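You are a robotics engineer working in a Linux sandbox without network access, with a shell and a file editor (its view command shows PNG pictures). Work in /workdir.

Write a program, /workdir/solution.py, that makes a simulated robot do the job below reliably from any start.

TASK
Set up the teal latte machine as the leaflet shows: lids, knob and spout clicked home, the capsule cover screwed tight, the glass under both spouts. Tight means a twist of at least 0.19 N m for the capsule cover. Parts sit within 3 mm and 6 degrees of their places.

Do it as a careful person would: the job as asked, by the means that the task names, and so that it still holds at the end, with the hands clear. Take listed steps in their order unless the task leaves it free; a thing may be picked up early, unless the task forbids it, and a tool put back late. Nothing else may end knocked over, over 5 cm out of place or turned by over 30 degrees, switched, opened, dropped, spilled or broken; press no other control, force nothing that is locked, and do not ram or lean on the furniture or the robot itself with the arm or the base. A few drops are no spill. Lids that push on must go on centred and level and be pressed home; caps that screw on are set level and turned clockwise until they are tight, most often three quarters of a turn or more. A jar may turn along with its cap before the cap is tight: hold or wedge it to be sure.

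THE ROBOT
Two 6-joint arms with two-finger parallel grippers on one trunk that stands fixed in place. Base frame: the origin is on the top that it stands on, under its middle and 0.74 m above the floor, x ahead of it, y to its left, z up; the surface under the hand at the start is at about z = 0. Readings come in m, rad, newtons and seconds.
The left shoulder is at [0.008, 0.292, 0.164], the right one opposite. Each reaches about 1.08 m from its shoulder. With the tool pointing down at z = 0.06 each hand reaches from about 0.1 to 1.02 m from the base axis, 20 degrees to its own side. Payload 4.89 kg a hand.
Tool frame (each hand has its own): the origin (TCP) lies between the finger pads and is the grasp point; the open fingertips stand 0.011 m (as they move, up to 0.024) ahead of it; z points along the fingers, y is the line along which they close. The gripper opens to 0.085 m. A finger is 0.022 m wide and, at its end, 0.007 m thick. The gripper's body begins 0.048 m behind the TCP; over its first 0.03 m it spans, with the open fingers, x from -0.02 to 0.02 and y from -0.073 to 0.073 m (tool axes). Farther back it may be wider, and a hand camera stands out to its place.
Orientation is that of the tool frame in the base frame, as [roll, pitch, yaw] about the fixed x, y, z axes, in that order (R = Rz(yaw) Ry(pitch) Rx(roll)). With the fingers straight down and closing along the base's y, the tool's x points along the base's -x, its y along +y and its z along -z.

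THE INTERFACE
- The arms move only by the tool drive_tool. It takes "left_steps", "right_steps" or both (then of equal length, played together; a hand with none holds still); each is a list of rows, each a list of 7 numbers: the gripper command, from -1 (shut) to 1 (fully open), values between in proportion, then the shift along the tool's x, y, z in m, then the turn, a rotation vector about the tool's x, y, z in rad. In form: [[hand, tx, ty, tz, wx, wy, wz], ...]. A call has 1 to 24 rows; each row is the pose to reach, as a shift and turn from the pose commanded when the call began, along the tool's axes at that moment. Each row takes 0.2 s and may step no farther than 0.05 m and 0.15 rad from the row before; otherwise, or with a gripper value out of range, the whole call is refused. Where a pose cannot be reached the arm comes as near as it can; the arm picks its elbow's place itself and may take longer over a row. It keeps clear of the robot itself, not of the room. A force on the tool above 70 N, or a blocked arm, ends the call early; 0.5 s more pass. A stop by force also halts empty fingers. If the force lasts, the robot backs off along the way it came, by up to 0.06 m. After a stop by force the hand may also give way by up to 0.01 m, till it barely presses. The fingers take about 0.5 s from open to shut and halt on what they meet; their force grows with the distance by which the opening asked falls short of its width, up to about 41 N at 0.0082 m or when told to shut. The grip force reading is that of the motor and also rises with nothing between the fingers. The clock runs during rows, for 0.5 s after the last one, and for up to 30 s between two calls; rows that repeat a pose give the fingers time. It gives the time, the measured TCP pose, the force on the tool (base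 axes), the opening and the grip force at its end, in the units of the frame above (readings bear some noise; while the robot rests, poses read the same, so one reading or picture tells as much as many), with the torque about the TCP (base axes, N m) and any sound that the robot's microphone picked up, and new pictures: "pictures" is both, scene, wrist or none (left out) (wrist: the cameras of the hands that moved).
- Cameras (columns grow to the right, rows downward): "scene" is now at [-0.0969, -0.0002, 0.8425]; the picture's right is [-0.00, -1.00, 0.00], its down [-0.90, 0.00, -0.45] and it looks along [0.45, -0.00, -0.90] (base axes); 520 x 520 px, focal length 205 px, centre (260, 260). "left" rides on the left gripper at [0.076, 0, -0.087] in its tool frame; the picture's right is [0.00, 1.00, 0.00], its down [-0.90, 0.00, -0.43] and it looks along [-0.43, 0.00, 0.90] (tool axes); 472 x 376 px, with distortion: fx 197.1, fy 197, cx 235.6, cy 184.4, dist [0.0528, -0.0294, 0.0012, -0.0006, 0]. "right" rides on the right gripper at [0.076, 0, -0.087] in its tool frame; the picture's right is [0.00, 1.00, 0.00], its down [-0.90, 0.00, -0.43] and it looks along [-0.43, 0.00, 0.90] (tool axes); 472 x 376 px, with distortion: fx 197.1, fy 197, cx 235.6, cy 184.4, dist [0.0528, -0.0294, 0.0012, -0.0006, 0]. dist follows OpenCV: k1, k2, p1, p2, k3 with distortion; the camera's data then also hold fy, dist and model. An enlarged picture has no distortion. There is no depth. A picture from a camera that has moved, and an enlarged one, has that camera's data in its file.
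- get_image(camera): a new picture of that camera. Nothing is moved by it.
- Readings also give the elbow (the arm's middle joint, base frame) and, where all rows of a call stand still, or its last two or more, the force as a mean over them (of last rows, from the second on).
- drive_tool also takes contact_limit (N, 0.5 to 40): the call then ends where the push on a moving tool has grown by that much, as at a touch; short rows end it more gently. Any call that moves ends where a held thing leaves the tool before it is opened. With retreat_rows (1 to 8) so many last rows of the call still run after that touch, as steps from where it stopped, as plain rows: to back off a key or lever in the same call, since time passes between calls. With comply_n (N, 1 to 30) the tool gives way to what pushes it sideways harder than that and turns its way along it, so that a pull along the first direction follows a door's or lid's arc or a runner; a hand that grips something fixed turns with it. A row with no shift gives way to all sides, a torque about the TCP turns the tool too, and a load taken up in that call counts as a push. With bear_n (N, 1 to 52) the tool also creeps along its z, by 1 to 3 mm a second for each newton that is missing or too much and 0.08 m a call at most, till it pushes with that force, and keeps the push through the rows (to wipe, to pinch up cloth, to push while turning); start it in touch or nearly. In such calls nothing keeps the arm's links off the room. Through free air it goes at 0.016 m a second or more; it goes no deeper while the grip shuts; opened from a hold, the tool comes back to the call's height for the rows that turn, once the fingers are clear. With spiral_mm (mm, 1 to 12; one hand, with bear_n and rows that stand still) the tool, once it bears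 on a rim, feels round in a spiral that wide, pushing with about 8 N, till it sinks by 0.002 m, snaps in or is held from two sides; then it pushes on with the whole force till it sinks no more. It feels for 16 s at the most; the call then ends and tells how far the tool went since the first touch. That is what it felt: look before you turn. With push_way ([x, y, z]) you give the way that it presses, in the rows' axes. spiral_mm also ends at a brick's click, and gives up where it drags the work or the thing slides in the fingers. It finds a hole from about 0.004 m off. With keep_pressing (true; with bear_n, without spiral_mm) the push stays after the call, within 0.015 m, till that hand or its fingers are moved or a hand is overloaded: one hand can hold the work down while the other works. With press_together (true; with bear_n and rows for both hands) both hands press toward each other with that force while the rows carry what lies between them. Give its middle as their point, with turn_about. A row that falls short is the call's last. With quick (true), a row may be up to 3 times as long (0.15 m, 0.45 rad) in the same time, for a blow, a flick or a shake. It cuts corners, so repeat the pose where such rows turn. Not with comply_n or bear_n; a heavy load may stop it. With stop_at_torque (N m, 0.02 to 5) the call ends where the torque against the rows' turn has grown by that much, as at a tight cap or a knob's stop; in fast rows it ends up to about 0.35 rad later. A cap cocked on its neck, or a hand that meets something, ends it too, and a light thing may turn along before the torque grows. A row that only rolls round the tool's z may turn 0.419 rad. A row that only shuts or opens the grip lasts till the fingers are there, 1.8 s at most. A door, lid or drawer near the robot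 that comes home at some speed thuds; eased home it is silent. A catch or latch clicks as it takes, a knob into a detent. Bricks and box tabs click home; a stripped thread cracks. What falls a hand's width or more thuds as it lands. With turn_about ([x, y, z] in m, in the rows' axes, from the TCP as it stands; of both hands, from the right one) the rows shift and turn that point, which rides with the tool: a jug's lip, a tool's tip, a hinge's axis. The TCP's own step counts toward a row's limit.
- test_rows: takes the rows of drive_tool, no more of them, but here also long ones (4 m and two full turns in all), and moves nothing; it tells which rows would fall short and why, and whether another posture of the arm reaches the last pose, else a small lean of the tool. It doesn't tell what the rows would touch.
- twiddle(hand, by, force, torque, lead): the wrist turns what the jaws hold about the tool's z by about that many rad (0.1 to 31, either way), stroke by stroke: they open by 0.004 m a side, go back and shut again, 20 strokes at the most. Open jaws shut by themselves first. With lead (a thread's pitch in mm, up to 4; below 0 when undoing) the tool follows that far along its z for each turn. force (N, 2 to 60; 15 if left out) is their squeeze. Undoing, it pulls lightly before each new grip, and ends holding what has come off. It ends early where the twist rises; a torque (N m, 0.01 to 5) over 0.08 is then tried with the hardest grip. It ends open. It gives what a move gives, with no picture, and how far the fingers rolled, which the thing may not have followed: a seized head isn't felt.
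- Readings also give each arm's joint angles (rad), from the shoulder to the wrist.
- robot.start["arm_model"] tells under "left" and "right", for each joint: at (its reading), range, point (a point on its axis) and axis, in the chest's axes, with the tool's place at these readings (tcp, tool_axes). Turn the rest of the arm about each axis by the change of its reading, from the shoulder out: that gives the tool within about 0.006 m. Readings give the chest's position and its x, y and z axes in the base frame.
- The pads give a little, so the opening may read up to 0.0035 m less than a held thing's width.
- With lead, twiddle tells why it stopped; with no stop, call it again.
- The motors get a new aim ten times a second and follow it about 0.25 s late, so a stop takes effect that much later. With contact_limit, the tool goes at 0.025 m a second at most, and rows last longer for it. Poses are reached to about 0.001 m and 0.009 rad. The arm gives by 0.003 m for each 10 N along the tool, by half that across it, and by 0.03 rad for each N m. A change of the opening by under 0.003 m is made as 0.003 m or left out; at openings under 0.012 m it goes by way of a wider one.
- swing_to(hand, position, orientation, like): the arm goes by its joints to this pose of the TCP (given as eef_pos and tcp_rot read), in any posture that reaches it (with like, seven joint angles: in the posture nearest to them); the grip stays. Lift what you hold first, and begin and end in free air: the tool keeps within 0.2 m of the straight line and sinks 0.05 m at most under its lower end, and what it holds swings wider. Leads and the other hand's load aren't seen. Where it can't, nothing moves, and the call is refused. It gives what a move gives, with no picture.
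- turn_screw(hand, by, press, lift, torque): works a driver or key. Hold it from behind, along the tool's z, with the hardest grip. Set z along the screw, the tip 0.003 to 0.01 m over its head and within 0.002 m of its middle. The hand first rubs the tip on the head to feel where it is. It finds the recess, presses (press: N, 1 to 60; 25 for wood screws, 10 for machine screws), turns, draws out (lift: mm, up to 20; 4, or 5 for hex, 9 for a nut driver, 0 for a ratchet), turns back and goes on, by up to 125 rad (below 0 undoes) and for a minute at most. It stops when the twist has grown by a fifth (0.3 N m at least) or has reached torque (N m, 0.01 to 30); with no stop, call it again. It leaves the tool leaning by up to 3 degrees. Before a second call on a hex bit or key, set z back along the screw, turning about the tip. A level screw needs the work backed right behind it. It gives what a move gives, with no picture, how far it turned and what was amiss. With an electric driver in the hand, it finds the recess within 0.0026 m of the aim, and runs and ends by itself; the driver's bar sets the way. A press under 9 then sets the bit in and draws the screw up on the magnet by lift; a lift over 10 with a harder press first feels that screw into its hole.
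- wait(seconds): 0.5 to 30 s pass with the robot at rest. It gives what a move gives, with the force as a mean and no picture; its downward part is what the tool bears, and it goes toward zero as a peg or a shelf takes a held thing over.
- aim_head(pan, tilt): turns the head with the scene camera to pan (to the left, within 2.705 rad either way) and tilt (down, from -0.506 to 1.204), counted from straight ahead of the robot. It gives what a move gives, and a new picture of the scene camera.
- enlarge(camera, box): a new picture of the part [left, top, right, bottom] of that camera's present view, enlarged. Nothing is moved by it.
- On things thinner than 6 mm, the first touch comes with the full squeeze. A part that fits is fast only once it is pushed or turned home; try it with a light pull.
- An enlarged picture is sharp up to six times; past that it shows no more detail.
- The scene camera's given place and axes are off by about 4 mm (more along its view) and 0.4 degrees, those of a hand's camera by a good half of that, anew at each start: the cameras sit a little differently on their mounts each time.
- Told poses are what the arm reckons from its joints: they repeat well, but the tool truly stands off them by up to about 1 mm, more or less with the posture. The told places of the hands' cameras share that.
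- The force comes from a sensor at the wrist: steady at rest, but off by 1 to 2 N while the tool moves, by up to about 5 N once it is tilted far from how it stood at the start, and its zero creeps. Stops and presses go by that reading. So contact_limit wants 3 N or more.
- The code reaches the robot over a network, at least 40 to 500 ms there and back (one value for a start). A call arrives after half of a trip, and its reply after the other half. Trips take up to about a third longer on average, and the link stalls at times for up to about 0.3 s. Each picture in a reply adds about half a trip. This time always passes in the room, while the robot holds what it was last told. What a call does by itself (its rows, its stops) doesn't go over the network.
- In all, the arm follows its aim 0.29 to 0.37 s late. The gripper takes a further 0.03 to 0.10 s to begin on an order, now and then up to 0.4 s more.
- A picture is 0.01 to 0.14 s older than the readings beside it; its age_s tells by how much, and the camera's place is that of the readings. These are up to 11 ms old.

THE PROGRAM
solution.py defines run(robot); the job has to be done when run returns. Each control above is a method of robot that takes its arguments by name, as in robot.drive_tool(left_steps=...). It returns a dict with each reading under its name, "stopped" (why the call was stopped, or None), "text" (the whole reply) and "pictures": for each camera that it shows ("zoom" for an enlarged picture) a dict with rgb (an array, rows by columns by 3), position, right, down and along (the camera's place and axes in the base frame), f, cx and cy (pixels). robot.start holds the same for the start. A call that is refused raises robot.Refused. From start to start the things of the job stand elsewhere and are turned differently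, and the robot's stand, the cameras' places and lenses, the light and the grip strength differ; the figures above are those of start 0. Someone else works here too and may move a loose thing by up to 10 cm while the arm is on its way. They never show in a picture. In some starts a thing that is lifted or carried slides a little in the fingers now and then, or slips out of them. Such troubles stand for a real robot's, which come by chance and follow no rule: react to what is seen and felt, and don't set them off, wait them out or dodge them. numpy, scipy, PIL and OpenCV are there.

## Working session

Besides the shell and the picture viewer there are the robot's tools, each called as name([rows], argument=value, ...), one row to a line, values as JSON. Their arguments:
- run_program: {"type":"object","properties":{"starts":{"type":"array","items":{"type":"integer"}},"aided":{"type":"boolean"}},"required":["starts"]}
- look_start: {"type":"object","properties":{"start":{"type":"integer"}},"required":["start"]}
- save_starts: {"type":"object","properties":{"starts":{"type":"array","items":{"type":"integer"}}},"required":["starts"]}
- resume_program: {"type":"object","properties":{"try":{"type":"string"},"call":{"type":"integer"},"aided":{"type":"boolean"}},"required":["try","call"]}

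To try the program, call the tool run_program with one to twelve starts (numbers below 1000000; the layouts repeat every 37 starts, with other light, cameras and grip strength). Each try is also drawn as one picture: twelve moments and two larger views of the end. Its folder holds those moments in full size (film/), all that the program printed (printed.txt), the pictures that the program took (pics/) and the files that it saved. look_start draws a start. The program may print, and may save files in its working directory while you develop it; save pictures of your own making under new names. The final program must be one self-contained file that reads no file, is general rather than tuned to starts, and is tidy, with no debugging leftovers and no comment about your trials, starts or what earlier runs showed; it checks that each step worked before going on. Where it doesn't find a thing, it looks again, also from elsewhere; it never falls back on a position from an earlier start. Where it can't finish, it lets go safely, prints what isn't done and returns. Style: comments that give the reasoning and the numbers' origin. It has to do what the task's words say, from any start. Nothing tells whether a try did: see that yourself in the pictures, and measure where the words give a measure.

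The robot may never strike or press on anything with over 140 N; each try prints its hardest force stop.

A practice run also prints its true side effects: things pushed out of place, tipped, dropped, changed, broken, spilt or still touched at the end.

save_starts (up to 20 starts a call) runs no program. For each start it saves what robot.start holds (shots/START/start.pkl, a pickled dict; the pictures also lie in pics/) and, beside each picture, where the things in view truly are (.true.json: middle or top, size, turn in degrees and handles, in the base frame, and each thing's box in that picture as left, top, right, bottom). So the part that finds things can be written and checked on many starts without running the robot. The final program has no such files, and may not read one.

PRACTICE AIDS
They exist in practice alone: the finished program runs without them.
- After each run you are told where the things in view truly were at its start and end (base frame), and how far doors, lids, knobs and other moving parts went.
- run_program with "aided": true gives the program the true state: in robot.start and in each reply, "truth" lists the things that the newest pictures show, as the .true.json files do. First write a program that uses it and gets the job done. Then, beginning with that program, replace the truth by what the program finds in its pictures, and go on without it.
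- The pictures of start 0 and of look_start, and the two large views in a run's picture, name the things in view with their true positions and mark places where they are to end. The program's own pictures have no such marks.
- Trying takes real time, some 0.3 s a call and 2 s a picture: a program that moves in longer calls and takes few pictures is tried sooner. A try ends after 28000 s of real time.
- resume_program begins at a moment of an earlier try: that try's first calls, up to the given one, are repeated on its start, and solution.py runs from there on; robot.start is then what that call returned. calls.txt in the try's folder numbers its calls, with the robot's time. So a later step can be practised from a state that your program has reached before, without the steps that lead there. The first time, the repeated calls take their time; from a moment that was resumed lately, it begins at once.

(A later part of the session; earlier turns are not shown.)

```bash
cd /workdir && ls -la src dev tools && wc -l src/*.py && cat src/a_geom.py src/b_shape.py
```

```text
dev:
total 176
drwxr-xr-x 2 agent agent 4096 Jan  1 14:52 .
drwxr-xr-x 9 agent agent 4096 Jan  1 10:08 ..
-rw-r--r-- 1 agent agent 2690 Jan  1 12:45 aided.py
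-rw-r--r-- 1 agent agent 1233 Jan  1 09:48 e1.py
-rw-r--r-- 1 agent agent 3240 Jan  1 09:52 e2.py
-rw-r--r-- 1 agent agent 2483 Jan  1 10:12 e3.py
-rw-r--r-- 1 agent agent 1312 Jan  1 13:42 e4.py
-rw-r--r-- 1 agent agent 4710 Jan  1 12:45 log.py
-rw-r--r-- 1 agent agent 2911 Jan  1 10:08 m1.py
-rw-r--r-- 1 agent agent 2567 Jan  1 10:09 m2.py
-rw-r--r-- 1 agent agent 4090 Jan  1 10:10 m3.py
-rw-r--r-- 1 agent agent 1043 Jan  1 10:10 m4.py
-rw-r--r-- 1 agent agent 2190 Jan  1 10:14 m5.py
-rw-r--r-- 1 agent agent 1461 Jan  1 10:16 m6.py
-rw-r--r-- 1 agent agent  919 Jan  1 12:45 names.py
-rw-r--r-- 1 agent agent 2125 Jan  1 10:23 t1.py
-rw-r--r-- 1 agent agent 1332 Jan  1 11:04 t10.py
-rw-r--r-- 1 agent agent 1356 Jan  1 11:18 t11.py
-rw-r--r-- 1 agent agent 1429 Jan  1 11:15 t12.py
-rw-r--r-- 1 agent agent 1063 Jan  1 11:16 t13.py
-rw-r--r-- 1 agent agent  738 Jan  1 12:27 t14.py
-rw-r--r-- 1 agent agent  855 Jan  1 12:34 t15.py
-rw-r--r-- 1 agent agent  830 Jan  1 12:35 t16.py
-rw-r--r-- 1 agent agent  752 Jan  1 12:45 t17.py
-rw-r--r-- 1 agent agent  682 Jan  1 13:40 t18.py
-rw-r--r-- 1 agent agent  534 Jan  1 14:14 t19.py
-rw-r--r-- 1 agent agent 1582 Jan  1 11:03 t2.py
-rw-r--r-- 1 agent agent  925 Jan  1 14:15 t20.py
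-rw-r--r-- 1 agent agent 1940 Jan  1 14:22 t21.py
-rw-r--r-- 1 agent agent 1371 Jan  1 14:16 t22.py
-rw-r--r-- 1 agent agent 2071 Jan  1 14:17 t23.py
-rw-r--r-- 1 agent agent 1711 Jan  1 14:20 t24.py
-rw-r--r-- 1 agent agent  755 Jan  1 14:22 t25.py
-rw-r--r-- 1 agent agent 2419 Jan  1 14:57 t26.py
-rw-r--r-- 1 agent agent  573 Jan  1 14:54 t27.py
-rw-r--r-- 1 agent agent  778 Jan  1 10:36 t3.py
-rw-r--r-- 1 agent agent  836 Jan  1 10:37 t4.py
-rw-r--r-- 1 agent agent 1765 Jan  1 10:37 t5.py
-rw-r--r-- 1 agent agent  436 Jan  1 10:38 t6.py
-rw-r--r-- 1 agent agent  528 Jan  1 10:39 t7.py
-rw-r--r-- 1 agent agent 2033 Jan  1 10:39 t8.py
-rw-r--r-- 1 agent agent  989 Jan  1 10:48 t9.py
-rw-r--r-- 1 agent agent 3222 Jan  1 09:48 xlib.py

src:
total 108
drwxr-xr-x 2 agent agent  4096 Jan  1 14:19 .
drwxr-xr-x 9 agent agent  4096 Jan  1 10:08 ..
-rw-r--r-- 1 agent agent  1744 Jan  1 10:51 a_geom.py
-rw-r--r-- 1 agent agent  6979 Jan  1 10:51 b_shape.py
-rw-r--r-- 1 agent agent 11658 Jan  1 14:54 c_kit.py
-rw-r--r-- 1 agent agent  9896 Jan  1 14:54 d_view.py
-rw-r--r-- 1 agent agent  9157 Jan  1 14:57 e_find.py
-rw-r--r-- 1 agent agent 12327 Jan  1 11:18 f_arm.py
-rw-r--r-- 1 agent agent  8159 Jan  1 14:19 g_cell.py
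-rw-r--r-- 1 agent agent 11916 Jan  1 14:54 h_plan.py
-rw-r--r-- 1 agent agent 14490 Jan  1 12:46 i_job.py

tools:
total 36
drwxr-xr-x 2 agent agent 4096 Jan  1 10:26 .
drwxr-xr-x 9 agent agent 4096 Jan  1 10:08 ..
-rw-r--r-- 1 agent agent  321 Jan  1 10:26 build.py
-rw-r--r-- 1 agent agent 1738 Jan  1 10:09 dims.py
-rw-r--r-- 1 agent agent 1814 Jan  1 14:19 dv.py
-rw-r--r-- 1 agent agent  257 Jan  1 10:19 layouts.py
-rw-r--r-- 1 agent agent  776 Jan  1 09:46 mont.py
-rw-r--r-- 1 agent agent  476 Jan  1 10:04 showlog.py
-rw-r--r-- 1 agent agent 2204 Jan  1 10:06 tri.py
   85 src/a_geom.py
  146 src/b_shape.py
  207 src/c_kit.py
  188 src/d_view.py
  165 src/e_find.py
  224 src/f_arm.py
  174 src/g_cell.py
  221 src/h_plan.py
  288 src/i_job.py
 1698 total
import copy
import functools
import itertools
import math
from collections import namedtuple

import cv2
import numpy as np
from scipy.spatial.transform import Rotation

MM = 1e-3
DEG = math.pi / 180
UP = np.array([0., 0., 1.])


# ------------------------------------------------------------------ poses
# A pose is a 4 x 4 matrix; lengths are in m, angles in rad.

def shift(x=0., y=0., z=0.):
    T = np.eye(4)
    T[:3, 3] = x, y, z
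    return T


def turn(x=0., y=0., z=0.):
    """The pose that turns by this rotation vector."""
    T = np.eye(4)
    T[:3, :3] = cv2.Rodrigues(np.array([x, y, z], float))[0]
    return T


def nudge(v):
    """Shift v[:3] and rotation vector v[3:] as one pose."""
    return shift(*v[:3]) @ turn(*v[3:6])


def standing(x, y, yaw, z=0.):
    return shift(x, y, z) @ turn(z=yaw)


def inv(T):
    U = np.eye(4)
    U[:3, :3] = T[:3, :3].T
    U[:3, 3] = -T[:3, :3].T @ T[:3, 3]
    return U


def apply(T, points):
    return np.asarray(points, float) @ T[:3, :3].T + T[:3, 3]


def raised(T, height):
    return shift(z=height) @ T


def between(A, B, share):
    """The pose this far along the straight way from A to B."""
    step = inv(A) @ B
    return A @ shift(*step[:3, 3] * share) @ turn(*rotvec(step) * share)


def rotvec(T):
    return Rotation.from_matrix(T[:3, :3]).as_rotvec()


def yaw_of(T):
    return math.atan2(T[1, 0], T[0, 0])


def lean_of(T):
    """Angle between a pose's z and the vertical."""
    return math.acos(min(1., max(-1., T[2, 2])))


def wrap(angle, period=2 * math.pi):
    return (angle + period / 2) % period - period / 2


def norm(v):
    return float(np.linalg.norm(v))


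def unit(v):
    return v / np.maximum(np.linalg.norm(v, axis=-1, keepdims=True), 1e-12)


# ----------------------------------------------------------------- shapes

def rounded(a, b, r, facets):
    """Corners, anticlockwise, of a rectangle of half sizes a, b with corner radius r."""
    r = max(r, 1e-4)
    steps = np.linspace(0, 1, facets + 1) if facets else np.array([.5])
    out = []
    for quarter, (sx, sy) in enumerate(((1, 1), (-1, 1), (-1, -1), (1, -1))):
        t = (quarter + steps) * math.pi / 2
        out.append(np.c_[sx * (a - r) + r * np.cos(t), sy * (b - r) + r * np.sin(t)])
    return np.vstack(out)


class Shape:
    """The edges of a thing as a camera sees them, the convex solids that hide edges, and the
    rounded blocks that the arms keep clear of.

    Sizes are given in mm. Each edge sample has a point, a tangent and the normals of
    the two faces that meet there. A crease shows if either face is turned to the
    camera; any other edge only where it is the outline. 'tone' tells, where it is
    known, whether the left of the tangent (seen from above) is the lighter side.
    """
    SPACING = 2.5

    def __init__(self, clear=False):
        self.clear = clear
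        self.samples = np.zeros((0, 15))
        self.solids, self.blocks = [], []

    def _edges(self, starts, ends, normals_a, normals_b, crease, at, tone=0):
        rows = []
        for p, q, a, b, sharp in zip(starts, ends, normals_a, normals_b, crease):
            length = norm(q - p)
            if length < .2:
                continue
            count = max(1, round(length / self.SPACING))
            turned = at[:3, :3] @ np.c_[(q - p) / length, a, b]
            for k in range(count):
                point = apply(at, (p + (q - p) * (k + .5) / count) * MM)
                rows.append([*point, *turned.T.ravel(), sharp, tone, min(1., length / self.SPACING)])
        if rows:
            self.samples = np.vstack([self.samples, rows])

    def body(self, a, b, r, levels, at=(0, 0), frame=None, edges='creases', hides=True):
        """A convex body: a rounded rectangle, drawn in by an inset at each level (z, inset).

        edges is 'creases', 'outline' (for a body whose corners are rounded off) or None.
        """
        at = (np.eye(4) if frame is None else frame) @ shift(at[0] * MM, at[1] * MM)
        low, high = levels[0][0], levels[-1][0]
        self.blocks.append((at @ shift(z=(low + high) / 2 * MM), np.array([a, b, (high - low) / 2, r]) * MM))
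        facets = 10 if r == a == b else 3 if r else 0
        rings = [np.c_[rounded(a - d, b - d, r - d, facets), np.full(4 * facets + 4, z)]
                 for z, d in levels]
        if r == a == b:
            rings = [np.delete(ring, np.s_[facets::facets + 1], 0) for ring in rings]
        side = unit(np.roll(rings[0], -1, 0) - rings[0])
        up = np.tile(UP, (len(side), 1))
        faces = [-up] + [unit(np.cross(side, hi - lo)) for lo, hi in zip(rings, rings[1:])] + [up]
        planes = np.vstack([np.c_[n, -(n * ring).sum(1) * MM] for n, ring in zip(faces[1:-1], rings)]
                           + [[0, 0, -1, low * MM], [0, 0, 1, -high * MM]])
        if hides and not self.clear:
            middle, size = self.blocks[-1]
            self.solids.append((planes @ inv(at), middle[:3, 3], norm(size[:3])))
        if not edges:
            return self
        limit = math.cos(50 * DEG) if edges == 'creases' else -1
        for ring, below, above in zip(rings, faces, faces[1:]):
            self._edges(ring, np.roll(ring, -1, 0), below, above, (below * above).sum(1) < limit, at)
        for lo, hi, face in zip(rings, rings[1:], faces[1:]):
            before = np.roll(face, 1, 0)
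            self._edges(lo, hi, before, face, (before * face).sum(1) < limit, at)
        return self

    def box(self, a, b, z0, z1, at=(0, 0), **more):
        return self.body(a, b, 0, [(z0, 0), (z1, 0)], at, **more)

    def drum(self, r, levels, at=(0, 0), **more):
        return self.body(r, r, r, levels, at, **more)

    def mark(self, a, b, r, z, at=(0, 0), tone=0):
        """A closed line on a face that looks up; tone +1 if it is lighter inside, -1 if darker."""
        ring = rounded(a, b, r, 10 if r == a == b else 3 if r else 0)
        return self.line(np.vstack([ring, ring[:1]]) + at, z, tone)

    def ring(self, r, z, at=(0, 0), tone=0):
        return self.mark(r, r, r, z, at, tone)

    def line(self, corners, z, tone=0):
        points = np.c_[corners, np.full(len(corners), z)].astype(float)
        up = np.tile(UP, (len(points) - 1, 1))
        self._edges(points[:-1], points[1:], up, up, np.ones(len(up)), np.eye(4), tone)
        return self

    def shown(self, eye):
        """Which samples show from this point of the shape's own frame."""
        s = self.samples
        sight = eye - s[:, :3]
        a, b = (s[:, 6:9] * sight).sum(1) > 0, (s[:, 9:12] * sight).sum(1) > 0
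        mask = np.where(s[:, 12] > 0, a | b | self.clear, a != b)
        mask[mask] = ~self.hides(s[mask, :3], eye, -.3 * MM)
        return mask

    def hides(self, points, eye, grow):
        """Which points lie behind the solids, when these are grown by so much."""
        hidden = np.zeros(len(points), bool)
        rays = unit(points - eye)
        for planes, middle, radius in self.solids:
            offset = middle - eye
            near = ~hidden & (offset @ offset - (rays @ offset) ** 2 < (radius + 2 * MM) ** 2)
            if not near.any():
                continue
            start = points[near] @ planes[:, :3].T + (planes[:, 3] - grow)
            end = planes[:, :3] @ eye + planes[:, 3] - grow
            with np.errstate(divide='ignore', invalid='ignore'):
                t = start / (start - end)
            enter = np.where(start > 0, np.where(end < 0, t, 2.), 0.).max(1)
            leave = np.where((end > 0) & (start <= 0), t, 1.).min(1)
            hidden[near] = enter < leave
        return hidden

    def rod(self, r, start, end, **more):
        """A round rod between two points."""
        way = np.subtract(end, start, dtype=float)
        axis = unit(np.cross(UP, way)) * math.acos(way[2] / norm(way))
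        frame = shift(*np.multiply(start, MM)) @ turn(*axis)
        return self.drum(r, [(0, 0), (norm(way), 0)], frame=frame, **more)

    def near(self, middle, radius, height):
        """The same solids with only the edges within an upright cylinder round this point."""
        offset = self.samples[:, :3] - middle
        out = copy.copy(self)
        out.samples = self.samples[(np.hypot(*offset[:, :2].T) < radius) & (np.abs(offset[:, 2]) < height)]
        return out

    def hull(self):
        """At most 80 points, spread evenly over the edges."""
        points = self.samples[:, :3]
        chosen, gaps = [], np.full(len(points), np.inf)
        while len(chosen) < 80 and gaps.max() > 3 * MM:
            chosen.append(points[gaps.argmax()])
            gaps = np.minimum(gaps, np.linalg.norm(points - chosen[-1], axis=1))
        return np.array(chosen)
```

```bash
cd /workdir && cat src/c_kit.py
```

```text
# ------------------------------------------------------------- the gripper
# Sizes in mm and tool axes, measured in pictures that one hand took of the other.

def fingertip(width):
    """How far the fingertips stand ahead of the TCP: they swing on links of 57 mm."""
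    return .0245 - .0572 + math.sqrt(.0572 ** 2 - (width / 2 - .005) ** 2)


def finger_joints(width):
    """Half the opening, the fingertip's z, and the (y, z) of the joints of a finger's links."""
    half, tip = width / 2 / MM, fingertip(width) / MM
    knuckle = np.array([57, -64]) + np.array([7, -25]) * width / .085
    return half, tip, np.array([(13, -80), (half + 8, tip - 43), (half + 26, tip - 51), knuckle, (35, -90)])


@functools.lru_cache
def hand_shape(width):
    """What the hand hides from the cameras."""
    half, tip, joints = finger_joints(width)
    shape = Shape().body(18, 34, 12, [(-100, 0), (-50, 4)], edges=None).drum(38, [(-200, 0), (-100, 0)], edges=None)
    for side in (-1, 1):
        shape.box(10.5, 3.3, tip - 38, tip - 1, (0, side * (half + 4)), edges=None)
        shape.box(8, 3, tip - 40, tip - 6, (0, side * (half + 10)), edges=None)
        for (a, b), depth in zip(zip(joints, joints[1:]), (18, 13, 13, 13)):
            y, z = b - a
            frame = shift(0, side * a[0] * MM, a[1] * MM) @ turn(x=math.atan2(-side * y, z))
            shape.box(depth, 6, -3, math.hypot(y, z) + 3, frame=frame, edges=None)
    return shape


@functools.lru_cache
def hand_balls(width):
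    """Balls (x, y, z, radius in m) that fill the hand: those of the fingers, and the rest."""
    half, tip, joints = finger_joints(width)
    fingers = [(x, half + 3.5, tip - z, 3.5) for x in (-7.5, 0, 7.5) for z in (3.5, 11, 21, 33)]
    fingers += [(x, half + 8, tip - z, 5) for x in (-3, 3) for z in (11, 21, 33)]
    body = [(x, *(a + (b - a) * share), 8) for (a, b), depth in zip(zip(joints, joints[1:]), (12, 7, 7, 7))
            for x in (-depth, depth) for share in (.5, 1)]
    body += [(0, 9, -64, 17), (0, 25, -84, 19)]
    fingers, body = (np.vstack([side, np.multiply(side, (1, -1, 1, 1))]) for side in (fingers, body))
    body = np.vstack([body, [(0, 0, -z, 40) for z in (115, 140, 170, 200)],
                      [(-42, 0, -95, 18), (-42, 0, -112, 18), (82, 0, -99, 21), (54, 0, -108, 12)]])
    return fingers * MM, body * MM


Grip = namedtuple('Grip', 'tool width tilt cost')


def tool_at(point, yaw, tilt, width):
    """The tool with its fingertips' middle at this point.

    With yaw and tilt 0 the fingers point down and close along y, with the camera towards -x;
    a tilt leans the hand towards its camera's side.
    """
    return shift(*point) @ turn(z=yaw) @ turn(y=math.pi - tilt) @ shift(z=-fingertip(width))


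def grips(width, low, yaws=(0,), tilts=(0, 15, -15, 30, -30, 45, -45), ahead=(0,), best_tilt=0, cost=0):
    """Ways to hold a part where it is this wide, with no fingertip lower than 'low' (mm).

    Yaws and tilts are in degrees; 'ahead' moves the fingertips along the pads' width.
    """
    out = []
    for yaw, tilt, step in itertools.product(yaws, tilts, ahead):
        # The lower corner of a tilted pad, which is 22 mm wide, sets the height.
        point = apply(turn(z=yaw * DEG), [step * MM, 0, (low + 11 * abs(math.sin(tilt * DEG))) * MM])
        out.append(Grip(tool_at(point, yaw * DEG, tilt * DEG, width * MM), width * MM, abs(tilt),
                        cost + abs(tilt - best_tilt) / 15))
    return out


# ----------------------------------------------------- the machine's parts
# All sizes (mm) were measured in the hand cameras' pictures. A thing's frame stands under
# its middle; the machine's x runs to its right and its y to its back.

class Thing:
    """period: the turn after which it looks the same (0: round). colours: what it looks like."""

    def __init__(self, name, shape, period=2 * math.pi, colours=()):
        self.name, self.shape, self.period, self.colours = name, shape, period, colours
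        self.height = shape.samples[:, 2].max(initial=0)
        self.radius = np.hypot(*shape.samples[:, :2].T).max(initial=0)
        self.rests = [(np.eye(4), (0, period))]


class Part(Thing):
    """A thing that has a seat on a host.

    depth: how far (mm) it sinks between first entering the seat and being home. catch: the last
    stretch of that, which takes a push or a thread. socket: the radius of the seat's mouth.
    """

    def __init__(self, name, shape, period, colours, grips, host, seat, depth, socket, catch=0, round_=False):
        super().__init__(name, shape, period, colours)
        self.grips, self.host = grips, host
        self.seat, self.depth, self.catch = shift(*np.multiply(seat, MM)), depth * MM, catch * MM
        self.socket = host.shape.near(apply(self.seat, (0, 0, self.depth)), (socket + 3) * MM, 9 * MM)
        # The turns that make no difference to a grip or to the seat.
        self.turns = [turn(z=a) for a in np.arange(0, 6.28, 15 * DEG if round_ or not period else period)]


def machine_shape():
    shape = Shape()
    for half, middle in ((58.5, -84.5), (55.5, 87.5)):
        shape.box(half, 85, 3, 28, (middle, 0), hides=False)
    shape.box(29, 47, 3, 28, (3, 38), edges=None, hides=False).line([(-26, -9), (32, -9)], 28)
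    shape.box(143, 85, 0, 4, edges=None)
    shape.mark(38.7, 28.2, 0, 28, (95, -45)).mark(43.7, 28.2, 0, 28, (-91, 20)).ring(8, 13, (-91, 20), 1)
    shape.body(41.5, 41.5, 5, [(28, 0), (172, 0), (174, .8), (175, 2.5)], (3, 38), edges='outline')
    shape.body(34, 21, 3, [(138, 0), (172, 0), (173.5, .6), (174.5, 2)], (3, -23.5), edges='outline')
    shape.drum(7, [(127, 3), (138, 0)], (3, -35), edges=None)
    shape.drum(22.5, [(175, 0), (183, 0)], (3, 25.2), edges=None, hides=False)
    shape.ring(22.5, 183, (3, 25.2), 1).ring(20.5, 183, (3, 25.2), -1)
    for i, j in itertools.product(range(-2, 3), repeat=2):
        shape.mark(1.3, 1.3, 0, 175, (3 + 4.7 * i, 25.2 + 4.7 * j), -1)
    return shape


def grid_shape():
    shape = Shape().box(28, 37, 6, 14).box(24.5, 33.5, 0, 6, edges=None)
    for slot in range(6):
        shape.mark(19.3, 2, 0, 14, (0, (slot - 2.5) * 9.5))
    return shape


def vessel_shape(half, height):
    """A clear box with walls of 2.5 mm, whose rim is lighter than its surroundings."""
    shape = Shape(clear=True).body(half, 27, 4, [(0, 0), (height, 0)], edges='outline')
    return shape.mark(half, 27, 4, height, tone=1).mark(half - 2.5, 24.5, 2, height, tone=-1)


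def frothing_lid_shape():
    shape = Shape().box(38, 27.5, 6, 30).box(34.3, 23.6, 0, 6, edges=None)
    for hole in ((-26, -13), (14, 4)):
        shape.ring(8.3, 30, hole, -1).ring(6, 30, hole, 1).ring(4.8, 30, hole, -1)
    return shape


MACHINE = Thing('machine', machine_shape(), colours=('teal',))
TRAY = Part('drip tray',
            Shape().body(28, 37, 4, [(0, 2), (2, 0), (23, 0), (24, 1)], edges='outline').mark(25.3, 34.1, 2, 24),
            math.pi, ('grey',),
            grips(56, 6, (90,), (12, 20, 28, 0), (-30,), 12) + grips(56, 6, (90,), (-24, -32), (30,), -24, 1.5)
            + grips(56, 6, (90,), cost=2) + grips(74, 6, cost=2),
            MACHINE, (3, -45, 8), 20, 50)
GRID = Part('drip grid', grid_shape(), math.pi, ('grey',),
            grips(56, 7, (90,), (12, 18, 26, 34), (-24, -14), 18) + grips(56, 7, (90,), (-34, -42), (24, 14), -34, 1.5)
            + grips(56, 7, (90,), (0,), cost=2) + grips(74, 7, cost=2),
            TRAY, (0, 0, 18), 6, 47)
TANK = Part('water tank', vessel_shape(42.5, 140), math.pi, ('clear',),
            grips(54, 108), MACHINE, (-91, 20, 13), 15, 52)
TANK_LID = Part('tank lid',
                Shape().body(43, 27.5, 2, [(6, 1), (7, 0), (11, 0), (12, 1)], edges='outline')
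                .body(21.5, 6, 2.5, [(12, 0), (24.5, 0), (26, 1.5)], edges='outline')
                .box(39.3, 23.7, 0, 6, edges=None),
                math.pi, ('grey',), grips(12, 13.5) + grips(43, 13.5, (90,), cost=1.5), TANK, (0, 0, 134), 6, 50, catch=2)
CAPSULE = Part('capsule',
               Shape().drum(18.5, [(0, 0), (1, 0)], edges='outline')
               .drum(14.7, [(1, 0), (23.5, 2.7), (26, 4.4)], edges='outline').ring(10.3, 26),
               0, ('purple',), grips(26.5, 10), MACHINE, (3, 25.2, 175), 8, 23)
COVER = Part('capsule cover',
             Shape().drum(27.5, [(0, 0), (32, 0), (34, 2.1)], edges='outline').ring(25.4, 34)
             .body(21.2, 5, 2, [(34, 0), (45, 0), (46, 1)], edges='outline'),
             math.pi, ('grey',), grips(55, 12, tilts=(0, 20, -20)), MACHINE, (3, 25.2, 175), 8, 23, catch=3.3,
             round_=True)
CONTAINER = Part('milk container', vessel_shape(37.5, 95), math.pi, ('clear',),
                 grips(54, 63) + grips(75, 63, (90,), cost=2), MACHINE, (95, -45, 13), 15, 48)
FROTHING_LID = Part('frothing lid', frothing_lid_shape(), 2 * math.pi, ('cream',),
                    grips(55, 9, (0, 180)) + grips(76, 9, (90, 270), cost=2), CONTAINER, (0, 0, 89), 6, 46, catch=2)
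TUBE = Part('suction tube',
            Shape().drum(4, [(0, 0), (111, 0)], edges='outline').drum(8, [(111, 0), (125, 0)]).ring(2, 125, tone=-1),
            0, ('grey', 'cream'), grips(16, 112.5), FROTHING_LID, (14, 4, -81), 111, 8)
KNOB = Part('froth knob', Shape().drum(14, [(0, 0), (20, 0), (22, 2)], edges='outline').ring(12, 22),
            0, ('brown',), grips(28, 4), TUBE, (0, 0, 111), 14, 8, catch=2)
SPOUT = Part('milk spout',
             Shape().drum(4.3, [(0, 0), (12, 0)], edges='outline')
             .drum(8, [(12, 0), (28.5, 0), (30, 1.5)], edges='outline').ring(6.5, 30)
             .rod(4, (0, 0, 20.5), (-45, 0, 17), edges='outline').rod(4, (-45, 0, 17), (-52.5, 0, 4), edges='outline'),
             2 * math.pi, ('grey',), grips(16, 14.5, (0, 180)), FROTHING_LID, (-26, -13, 18), 12, 8, catch=2)
GLASS = Part('glass',
             Shape(clear=True).drum(27.5, [(0, 5.2), (76, 0)], edges='outline')
             .ring(27.5, 76, tone=1).ring(24.4, 76, tone=-1).ring(19.8, 6.5, tone=1),
             0, ('clear',), grips(52.5, 42, (0,), (-70, -60, -52, -45, -38, 45, 55, 0), best_tilt=-60),
             GRID, (0, -1, 14), 0, 47)
# The leaflet's order.
PARTS = [TRAY, GRID, TANK, TANK_LID, CAPSULE, COVER, CONTAINER, FROTHING_LID, TUBE, KNOB, SPOUT, GLASS]

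# The tube and the spout are stuck in a wooden block, at these places; the spout sags in its hole.
BLOCK = Thing('drying block', Shape().box(40, 20, 0, 36, (22.5, 0)).box(22.5, 20, 0, 26, (-40, 0)), colours=('brown',))
IN_BLOCK = {TUBE: shift(.0465, 0, .006), SPOUT: shift(-.0023, 0, .024) @ turn(y=-3 * DEG)}

# The leaflet (A3) leans back by 28 degrees on a riser. Its stand also tells where the
# bench's walls are, and from where on the bench belongs to the neighbouring job.
LEAFLET = Thing('leaflet', Shape().box(210, 1, 0, 301, frame=shift(0, -.0925, .1) @ turn(x=-28.3 * DEG))
                .box(220, 103, 0, 100, (0, -3), edges=None), colours=('grey', 'cream'))
LEAFLET.rests = [(np.eye(4), (-120 * DEG, -60 * DEG))]
ROOM = Thing('room', Shape().box(100, 900, 0, 1500, (-710, 0), edges=None).box(1500, 100, 0, 1500, (0, 195), edges=None)
             .box(300, 60, 0, 75, (740, -200), edges=None).box(300, 120, 0, 380, (880, 0), edges=None)
             .box(200, 400, 0, 200, (990, -300), edges=None))

# In the base frame: the bench's top, and the mast of the scene camera.
BENCH = Thing('bench', Shape().box(2000, 2000, -100, 0, edges=None, hides=False))
MAST = Thing('mast', Shape().drum(58, [(0, 0), (42, 0)], edges=None).box(98, 31, 0, 118, (-15, 0), edges=None)
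             .rod(30, (-8, 0, 100), (-100, 0, 500), edges=None)
             .rod(45, (-100, 0, 500), (-130, 0, 900), edges=None, hides=False))
```

```bash
cd /workdir && cat src/d_view.py src/e_find.py
```

```text
# ----------------------------------------------------- pictures and fitting

class View:
    """One undistorted picture with its camera.

    'told' is the camera's pose as the robot reckons it; 'mount' (shared by all views of
    that camera) holds the correction for how it really sits. What may hide an edge is listed in
    'places' (the things, as far as they are known), in 'screens' (the hands, as shape and
    pose) and in 'balls' (the arms, as x, y, z and radius).
    """

    def __init__(self, picture, told, mount, places=None, screens=(), balls=np.zeros((0, 4))):
        rgb = picture['rgb']
        self.f, self.centre = picture['f'], np.array([picture['cx'], picture['cy']]) - .5
        if 'dist' in picture:
            K = np.array([[self.f, 0, self.centre[0]], [0, self.f, self.centre[1]], [0, 0, 1]])
            maps = cv2.initUndistortRectifyMap(K, np.array(picture['dist'], float), None, K,
                                               rgb.shape[1::-1], cv2.CV_32FC1)
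            rgb = cv2.remap(rgb, *maps, cv2.INTER_LINEAR, borderMode=cv2.BORDER_REPLICATE)
        self.rgb = rgb
        self.size = np.array(rgb.shape[1::-1])
        self.told, self.mount, self.places, self.screens, self.balls = told, mount, places, list(screens), balls
        self._slopes = {}

    @property
    def pose(self):
        return self.told @ nudge(self.mount)

    def pixels(self, in_camera):
        return in_camera[..., :2] / np.maximum(in_camera[..., 2:], 1e-3) * self.f + self.centre

    def project(self, points):
        return self.pixels(apply(inv(self.pose), points))

    def inside(self, pixels, border=3):
        return ((pixels > border) & (pixels < self.size - 1 - border)).all(-1)

    def tints(self, blur, black):
        """Log brightness, log(red / green) and log(blue / green): alike in light and in shade.

        'black' is added first, to keep the grain of dark places down.
        """
        light = cv2.GaussianBlur(np.log(self.rgb.astype(np.float32) + black), (0, 0), blur)
        return np.dstack([light.mean(2), light[..., ::2] - light[..., 1:2]])

    def slopes(self, blur):
        """The tints' gradients at this blur, along x and then along y, each in units of its own grain."""
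        if blur not in self._slopes:
            image = self.tints(blur, 25)
            gx, gy = cv2.Sobel(image, -1, 1, 0), cv2.Sobel(image, -1, 0, 1)
            grain = np.percentile(np.hypot(gx[::3, ::3], gy[::3, ::3]), 35, axis=(0, 1))
            grain = np.float32(math.sqrt(3) * np.maximum(grain, np.array([.012, .004, .004]) / blur))
            self._slopes[blur] = np.dstack([gx / grain, gy / grain])
        return self._slopes[blur]

    def response(self, pixels, normals, tone, blur, faint):
        """How strong an edge across these normals is at these pixels (rows by columns).

        A faint edge is averaged over five places along it, which halves the grain.
        """
        steps = [normals[..., ::-1] * (k, -k) for k in ((-6, -3, 0, 3, 6) if faint else (0,))]
        g = sum(cv2.remap(self.slopes(blur), (pixels + step).astype(np.float32), None, cv2.INTER_LINEAR)
                for step in steps) * (.4 if faint else 1)
        nx, ny = normals[..., :1], normals[..., 1:]
        across = g[..., :3] * nx + g[..., 3:] * ny
        along = g[..., 3:] * nx - g[..., :3] * ny
        strength = np.sqrt(np.maximum((across ** 2 - 2 * along ** 2).sum(-1), 0))
        return np.where(tone * across.sum(-1) < 0, 0, strength)

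    def hidden(self, in_camera, own=None):
        """Which of these points of the camera's frame lie behind something other than their own shape."""
        pose = self.pose
        middles, rays = apply(inv(pose), self.balls[:, :3]), unit(in_camera)
        along = rays @ middles.T
        hidden = ((along > 0) & (along < np.linalg.norm(in_camera, axis=1)[:, None])
                  & ((middles ** 2).sum(1) - along ** 2 < self.balls[:, 3] ** 2)).any(1)
        for screen, place in self.screens + [(thing.shape, place) for thing, place in self.places.items()]:
            if screen.solids and screen.solids is not getattr(own, 'solids', None) and not hidden.all():
                there = inv(place) @ pose
                hidden[~hidden] = screen.hides(apply(there, in_camera[~hidden]), there[:3, 3], 1.2 * MM)
        return hidden

    def facing(self, shape, seen):
        """The samples of a shape that face the camera; their points in its frame, normals in the picture, weights.

        'seen' is the shape's pose in the camera's frame.
        """
        s = shape.samples[shape.shown(inv(seen)[:3, 3])]
        points = apply(seen, s[:, :3])
        step = self.pixels(apply(seen, s[:, :3] + 1e-4 * s[:, 3:6])) - self.pixels(points)
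        # An edge that runs towards the camera is foreshortened, and counts for less.
        share = np.minimum(np.linalg.norm(step, axis=1) * np.abs(points[:, 2]) / self.f / 1e-4, 1)
        keep = share > .25
        return s[keep], points[keep], unit(step[keep])[:, ::-1] * (1, -1), (share * s[:, 14])[keep]

    def edges(self, shape, seen):
        """Those of the facing samples that show in the picture; their pixels, normals, depths and weights."""
        s, points, normals, weight = self.facing(shape, seen)
        pixels = self.pixels(points)
        keep = self.inside(pixels) & (points[:, 2] > .03)
        keep[keep] = ~self.hidden(points[keep], shape)
        return s[keep], pixels[keep], normals[keep], points[keep, 2], weight[keep]


def firmness(strength):
    """0 for grain, towards 1 for any true edge: strong edges must not outvote faint ones."""
    return strength ** 2 / (strength ** 2 + 9)


def match(view, shape, seen, reach):
    """Pair each edge sample with the likeliest edge of the picture within reach (m) of it."""
    s, pixels, normals, depth, weight = view.edges(shape, seen)
    if len(s) < 4:
        return None
    scale = view.f / np.median(depth)
    span = max(2.5, reach * scale)
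    offsets = np.linspace(-span, span, 2 * min(30, int(2 * span)) + 1)
    probe = pixels[:, None] + normals[:, None] * offsets[:, None]
    strength = view.response(probe, normals[:, None], s[:, 13:14], 1.2 if span < 12 else 2., shape.clear)
    left, middle, right = strength[:, :-2], strength[:, 1:-1], strength[:, 2:]
    merit = ((middle >= left) & (middle > right)) * firmness(middle) * middle ** .25
    merit = merit * np.exp(-(offsets[1:-1] / span) ** 2 * 1.5)
    row, best = np.arange(len(s)), merit.argmax(1)
    a, b, c = left[row, best], middle[row, best], right[row, best]
    peak = np.clip((a - c) / np.minimum(2 * (a - 2 * b + c), -1e-6), -.5, .5)
    offset = offsets[best + 1] + peak * (offsets[1] - offsets[0])
    return dict(points=s[:, :3], normals=normals, found=pixels + normals * offset[:, None],
                metres=depth / view.f, full=weight, offset=offset,
                weight=weight * firmness(b) * (merit[row, best] > 0))


def fit(terms, start, spread, reaches=(4, 2.5, 1.5, 1, .7, .7)):
    """Move the parameters till the shapes' edges lie on those of the pictures.

    terms: (view, shape, function from the parameters to the shape's pose in the camera's
    frame). spread: how far each parameter is expected to be from its start. reaches: the
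    shrinking search width, in mm. Gives the parameters, the share of the edges that were
    met, and the standard errors.
    """
    start, spread = np.array(start, float), np.array(spread, float)
    x = start.copy()
    error = spread
    for reach in reaches:
        pairs = [(view, seen, match(view, shape, seen(x), reach * MM)) for view, shape, seen in terms]
        pairs = [pair for pair in pairs if pair[2]]
        if not pairs:
            return x, 0., spread

        def gaps(x):
            return np.concatenate([((view.pixels(apply(seen(x), m['points'])) - m['found'])
                                    * m['normals']).sum(1) * m['metres'] for view, seen, m in pairs])

        weight, full, metres = (np.concatenate([m[key] for _, _, m in pairs])
                                for key in ('weight', 'full', 'metres'))
        gap = gaps(x)
        slope = np.array([(gaps(x + step) - gap) / 1e-3 for step in np.diag(spread * 1e-3)]).T
        # Neighbouring samples err together, hence the generous 0.6 mm for each.
        noise = np.maximum(.6 * MM, metres)
        here, change = (x - start) / spread, np.zeros(len(x))
        for _ in range(6):
            width = np.maximum(reach * .3 * MM, .6 * metres)
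            w = weight / (1 + ((gap + slope @ change) / width) ** 2) ** 2 / noise ** 2
            normal = slope.T @ (slope * w[:, None]) + np.eye(len(x))
            change = -np.linalg.solve(normal, slope.T @ (w * gap) + here)
        x = x + change * spread
        error = np.sqrt(np.diag(np.linalg.inv(normal))) * spread
    met = np.exp(-(gaps(x) / np.maximum(.7 * MM, 1.3 * metres)) ** 2)
    return x, float((weight * met).sum() / full.sum()), error


def support(views, shape, pose, reach):
    """The share of a shape's edges that have an edge of the pictures within reach (m)."""
    matches = [m for m in (match(view, shape, inv(view.pose) @ pose, reach) for view in views) if m]
    near = sum(m['weight'] @ np.exp(-(m['offset'] * m['metres'] / reach) ** 2) for m in matches)
    return near / sum(m['full'].sum() for m in matches) if matches else 0.


def refit(views, shape, pose, spread, reaches=(5, 3, 2, 1.2, .8, .8), about=None):
    """A shape's pose by these views, and the share of its edges that they show there.

    The spread counts in the shape's own frame, or in the frame 'about'.
    """
    about = pose if about is None else about
    rest = inv(about) @ pose
    terms = [(view, shape, lambda x, seen=inv(view.pose) @ about: seen @ nudge(x) @ rest) for view in views]
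    x, met, _ = fit(terms, np.zeros(6), spread, reaches)
    return about @ nudge(x) @ rest, met


# ---------------------------------------------------------- finding things

# The job's share of the bench, in cells of 1 cm.
CELLS = np.array([(x, y, 0) for x in np.arange(0, .7, .01) for y in np.arange(-.54, .63, .01)])
# Hues as log(red / green) and log(blue / green), less those of the bench's top in the same
# picture. That takes out the light and the camera's colour cast.
HUES = [('bench', 0, 0), ('clear', .03, .06), ('grey', .15, .12), ('cream', .19, .02), ('teal', -.3, .15),
        ('teal', -.1, .16), ('brown', .36, -.23), ('brown', .58, -.45), ('purple', .6, .85)]
# What an edge counts that is out of sight: about as much as one that meets something by chance.
UNSEEN = .25
# The merit of a right guess is 0.5 to 0.8; a wrong one gets near that only on another thing, which that then claims.
FOUND = .45
# How far a first guess may be off: shift (m) and turn (rad), the camera's own errors included.
GUESSED = np.array([5 * MM, 5 * MM, 1.5 * MM, .3 * DEG, .3 * DEG, 4 * DEG])


def without(places, *things):
    return {thing: pose for thing, pose in places.items() if thing not in things}


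def at(image, pixels):
    return image[np.rint(pixels[:, 1]).astype(int), np.rint(pixels[:, 0]).astype(int)]


class Search:
    """One view, made ready for trying a thing at many places: its hues, and its edges by direction."""

    def __init__(self, view):
        self.view = view
        self.cells = CELLS[clearance(CELLS + 3 * MM * UP, without(view.places, BENCH)) > 8 * MM]
        self.open = self.unexplained()
        hues = view.tints(1.2, 8)[..., 1:]
        bare = at(hues, self.showing(0)[1])
        bare = bare[::1 + len(bare) // 400]
        # The bench's top has one hue all over, so that is the commonest.
        alike = np.linalg.norm(bare[:, None] - bare, axis=2) < .03
        bench = np.median(bare[alike[alike.sum(1).argmax()]], 0) if len(bare) else 0
        self.hue = self.open * np.argmin([((hues - bench - np.float32(hue[1:])) ** 2).sum(2) for hue in HUES], 0)
        gx, gy = np.dsplit(view.slopes(1.2), 2)
        xx, xy, yy = (gx * gx).sum(2), (gx * gy).sum(2), (gy * gy).sum(2)
        self.edges = np.zeros((8, *xx.shape), np.float32)
        for k in range(8):
            c, s = math.cos(k * math.pi / 8), math.sin(k * math.pi / 8)
            strength = np.sqrt(np.maximum(3 * (c * c * xx + 2 * c * s * xy + s * s * yy) - 2 * (xx + yy), 0))
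            # Each edge is thinned to its crest, and then counts 1 to 2 pixels to either side of it.
            crest = cv2.dilate(firmness(strength) * (strength > .92 * cv2.dilate(strength, None)), None)
            self.edges[k] = np.where(self.open, cv2.blur(crest, (3, 3)), UNSEEN)

    def unexplained(self):
        """The pixels that show neither the robot nor a thing that is known."""
        view = self.view
        columns, rows = view.size // 4
        grid = (np.dstack(np.meshgrid(range(columns), range(rows))).reshape(-1, 2) + .5) * view.size / (columns, rows)
        rays = np.c_[(grid - view.centre) / view.f, np.ones(len(grid))]
        depths = view.pose[2, 3] / np.maximum(-rays @ view.pose[2, :3], .2)
        free = np.uint8(~view.hidden(rays * depths[:, None])).reshape(rows, columns)
        free = cv2.resize(free, tuple(view.size), interpolation=cv2.INTER_NEAREST) > 0
        free[[0, -1]] = free[:, [0, -1]] = False
        return free

    def showing(self, height):
        """The points at this height over the free cells that show in the view, with their pixels and depths."""
        points = self.cells + height * UP
        in_camera = apply(inv(self.view.pose), points)
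        pixels = self.view.pixels(in_camera)
        keep = self.view.inside(pixels) & (in_camera[:, 2] > .05)
        keep[keep] = at(self.open, pixels[keep])
        return points[keep], pixels[keep], in_camera[keep, 2]

    def blobs(self, thing, height, radius):
        """The points at this height where a patch of about the thing's size has its colours, the likeliest first."""
        points, pixels, depths = self.showing(height)
        sums = cv2.integral(np.uint8(np.isin(self.hue, [k for k, hue in enumerate(HUES) if hue[0] in thing.colours])))

        def share(reach):
            half = np.maximum(reach * self.view.f / depths, 1.5)[:, None]
            low, high = (np.clip(np.rint(pixels + side * half), 0, self.view.size) for side in (-1, 1))
            a, b, c, d = (at(sums, np.c_[x[:, 0], y[:, 1]]) for x in (low, high) for y in (low, high))
            return (a - b - c + d) / (high - low).prod(1)

        # A wall has the colour all round, a part only in the middle.
        merit = share(.45 * radius) + share(.8 * radius) - 1.5 * share(2 * radius)
        for _ in range(6):
            if merit.max(initial=0) < .3:
                return
            best = points[merit.argmax()]
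            yield best
            merit[np.linalg.norm(points - best, axis=1) < max(.8 * radius, .025)] = 0

    def guesses(self, thing, rest, yaws):
        """(share of its edges that are roughly met, pose) for a thing that rests in this way, the best first."""
        hull = apply(rest, thing.shape.hull)
        middle = (hull.min(0) + hull.max(0)) / 2
        radius = np.hypot(*(hull - middle)[:, :2].T).max()
        step, reach = max(2.5 * MM, radius / 40), max(.02, .5 * radius)
        steps = np.arange(-reach, reach + MM, step)
        camera, out = inv(self.view.pose), []
        offsets = np.array([(x, y, 0) for x in steps for y in steps])
        for blob in self.blobs(thing, middle[2], radius):
            best = 0, None
            for yaw in np.arange(yaws[0], yaws[1] + 1e-3, min(2.2 * step / radius, 20 * DEG)):
                pose = standing(*blob[:2], yaw) @ shift(-middle[0], -middle[1]) @ rest
                _, points, normals, weight = self.view.facing(thing.shape, camera @ pose)
                some = np.s_[::1 + len(points) // 80]
                pixels = self.view.pixels(np.float32(points[some] + (offsets @ camera[:3, :3].T)[:, None]))
                column, row = np.clip(np.rint(pixels), 0, self.view.size - 1).astype(int).T
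                direction = np.rint(np.arctan2(*normals[some, ::-1].T) * 8 / math.pi).astype(int) % 8
                met = weight[some] @ self.edges[direction[:, None], row, column] / weight[some].sum()
                best = max(best, (met.max(), shift(*offsets[met.argmax()]) @ pose), key=lambda guess: guess[0])
            out.append(best)
        return sorted(out, key=lambda guess: -guess[0])


def visible(view, shape, pose):
    """The share of a shape's edges, of those that face the camera, that nothing hides or cuts off."""
    seen = inv(view.pose) @ pose
    return len(view.edges(shape, seen)[0]) / max(1, len(view.facing(shape, seen)[0]))


def judge(views, thing, pose):
    """A thing's pose by the best of these views, the share of its edges that they meet, and how much they show.

    The last is 1 for each sharp view of the whole thing.
    """
    shares = np.array([visible(view, thing.shape, pose) for view in views])
    # A view is sharp with 0.8 pixels to the millimetre, or with 40 across the thing.
    scales = np.array([view.f / norm(view.pose[:3, 3] - pose[:3, 3]) for view in views])
    weights = shares ** 2 * np.minimum(1, scales * max(1 / 800, thing.radius / 60))
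    best = [k for k in np.argsort(-weights)[:3] if shares[k] > .4]
    if not best:
        return pose, 0., 0.
    fits = [refit([views[k]], thing.shape, pose, GUESSED, (max(7, 60 * thing.radius), 5, 3, 2, 1.2)) for k in best]
    # The thing itself stands on what it was thought to stand on.
    found = shift(*fits[0][0][:2, 3] - pose[:2, 3]) @ pose
    found[:3, :3] = turn(z=yaw_of(fits[0][0] @ inv(pose)))[:3, :3] @ pose[:3, :3]
    return found, np.average([met for _, met in fits], weights=weights[best]), weights[best].sum()


def candidates(things, views):
    """(merit, thing, pose) for all that looks like one of these things, the best first."""
    guesses, judged = [], []
    for search in map(Search, views):
        for thing in things:
            for rest, yaws in thing.rests:
                guesses += [(rough, thing, pose) for rough, pose in search.guesses(thing, rest, yaws)[:3] if rough > .3]
    for _, thing, pose in sorted(guesses, key=lambda guess: -guess[0]):
        if not any(other is thing and alike(thing, pose, found) for _, other, found in judged):
            found, met, shown = judge(views, thing, pose)
            judged.append(((met * shown + UNSEEN * .2) / (shown + .2), thing, found))
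    return sorted(judged, key=lambda candidate: -candidate[0])


def alike(thing, a, b):
    step = inv(a) @ b
    return norm(step[:3, 3]) < 5 * MM and lean_of(step) < .2 and abs(wrap(yaw_of(step), thing.period or 1e-9)) < .1


def find(things, views, places):
    """Add to the places those of the things that these views show. No two stand in the same room."""
    for merit, thing, pose in candidates(things, views) if things else ():
        others = without(places, BENCH, ROOM)
        if merit > FOUND and thing not in places and clearance(apply(pose, thing.shape.hull), others).min() > -3 * MM:
            places[thing] = pose
```

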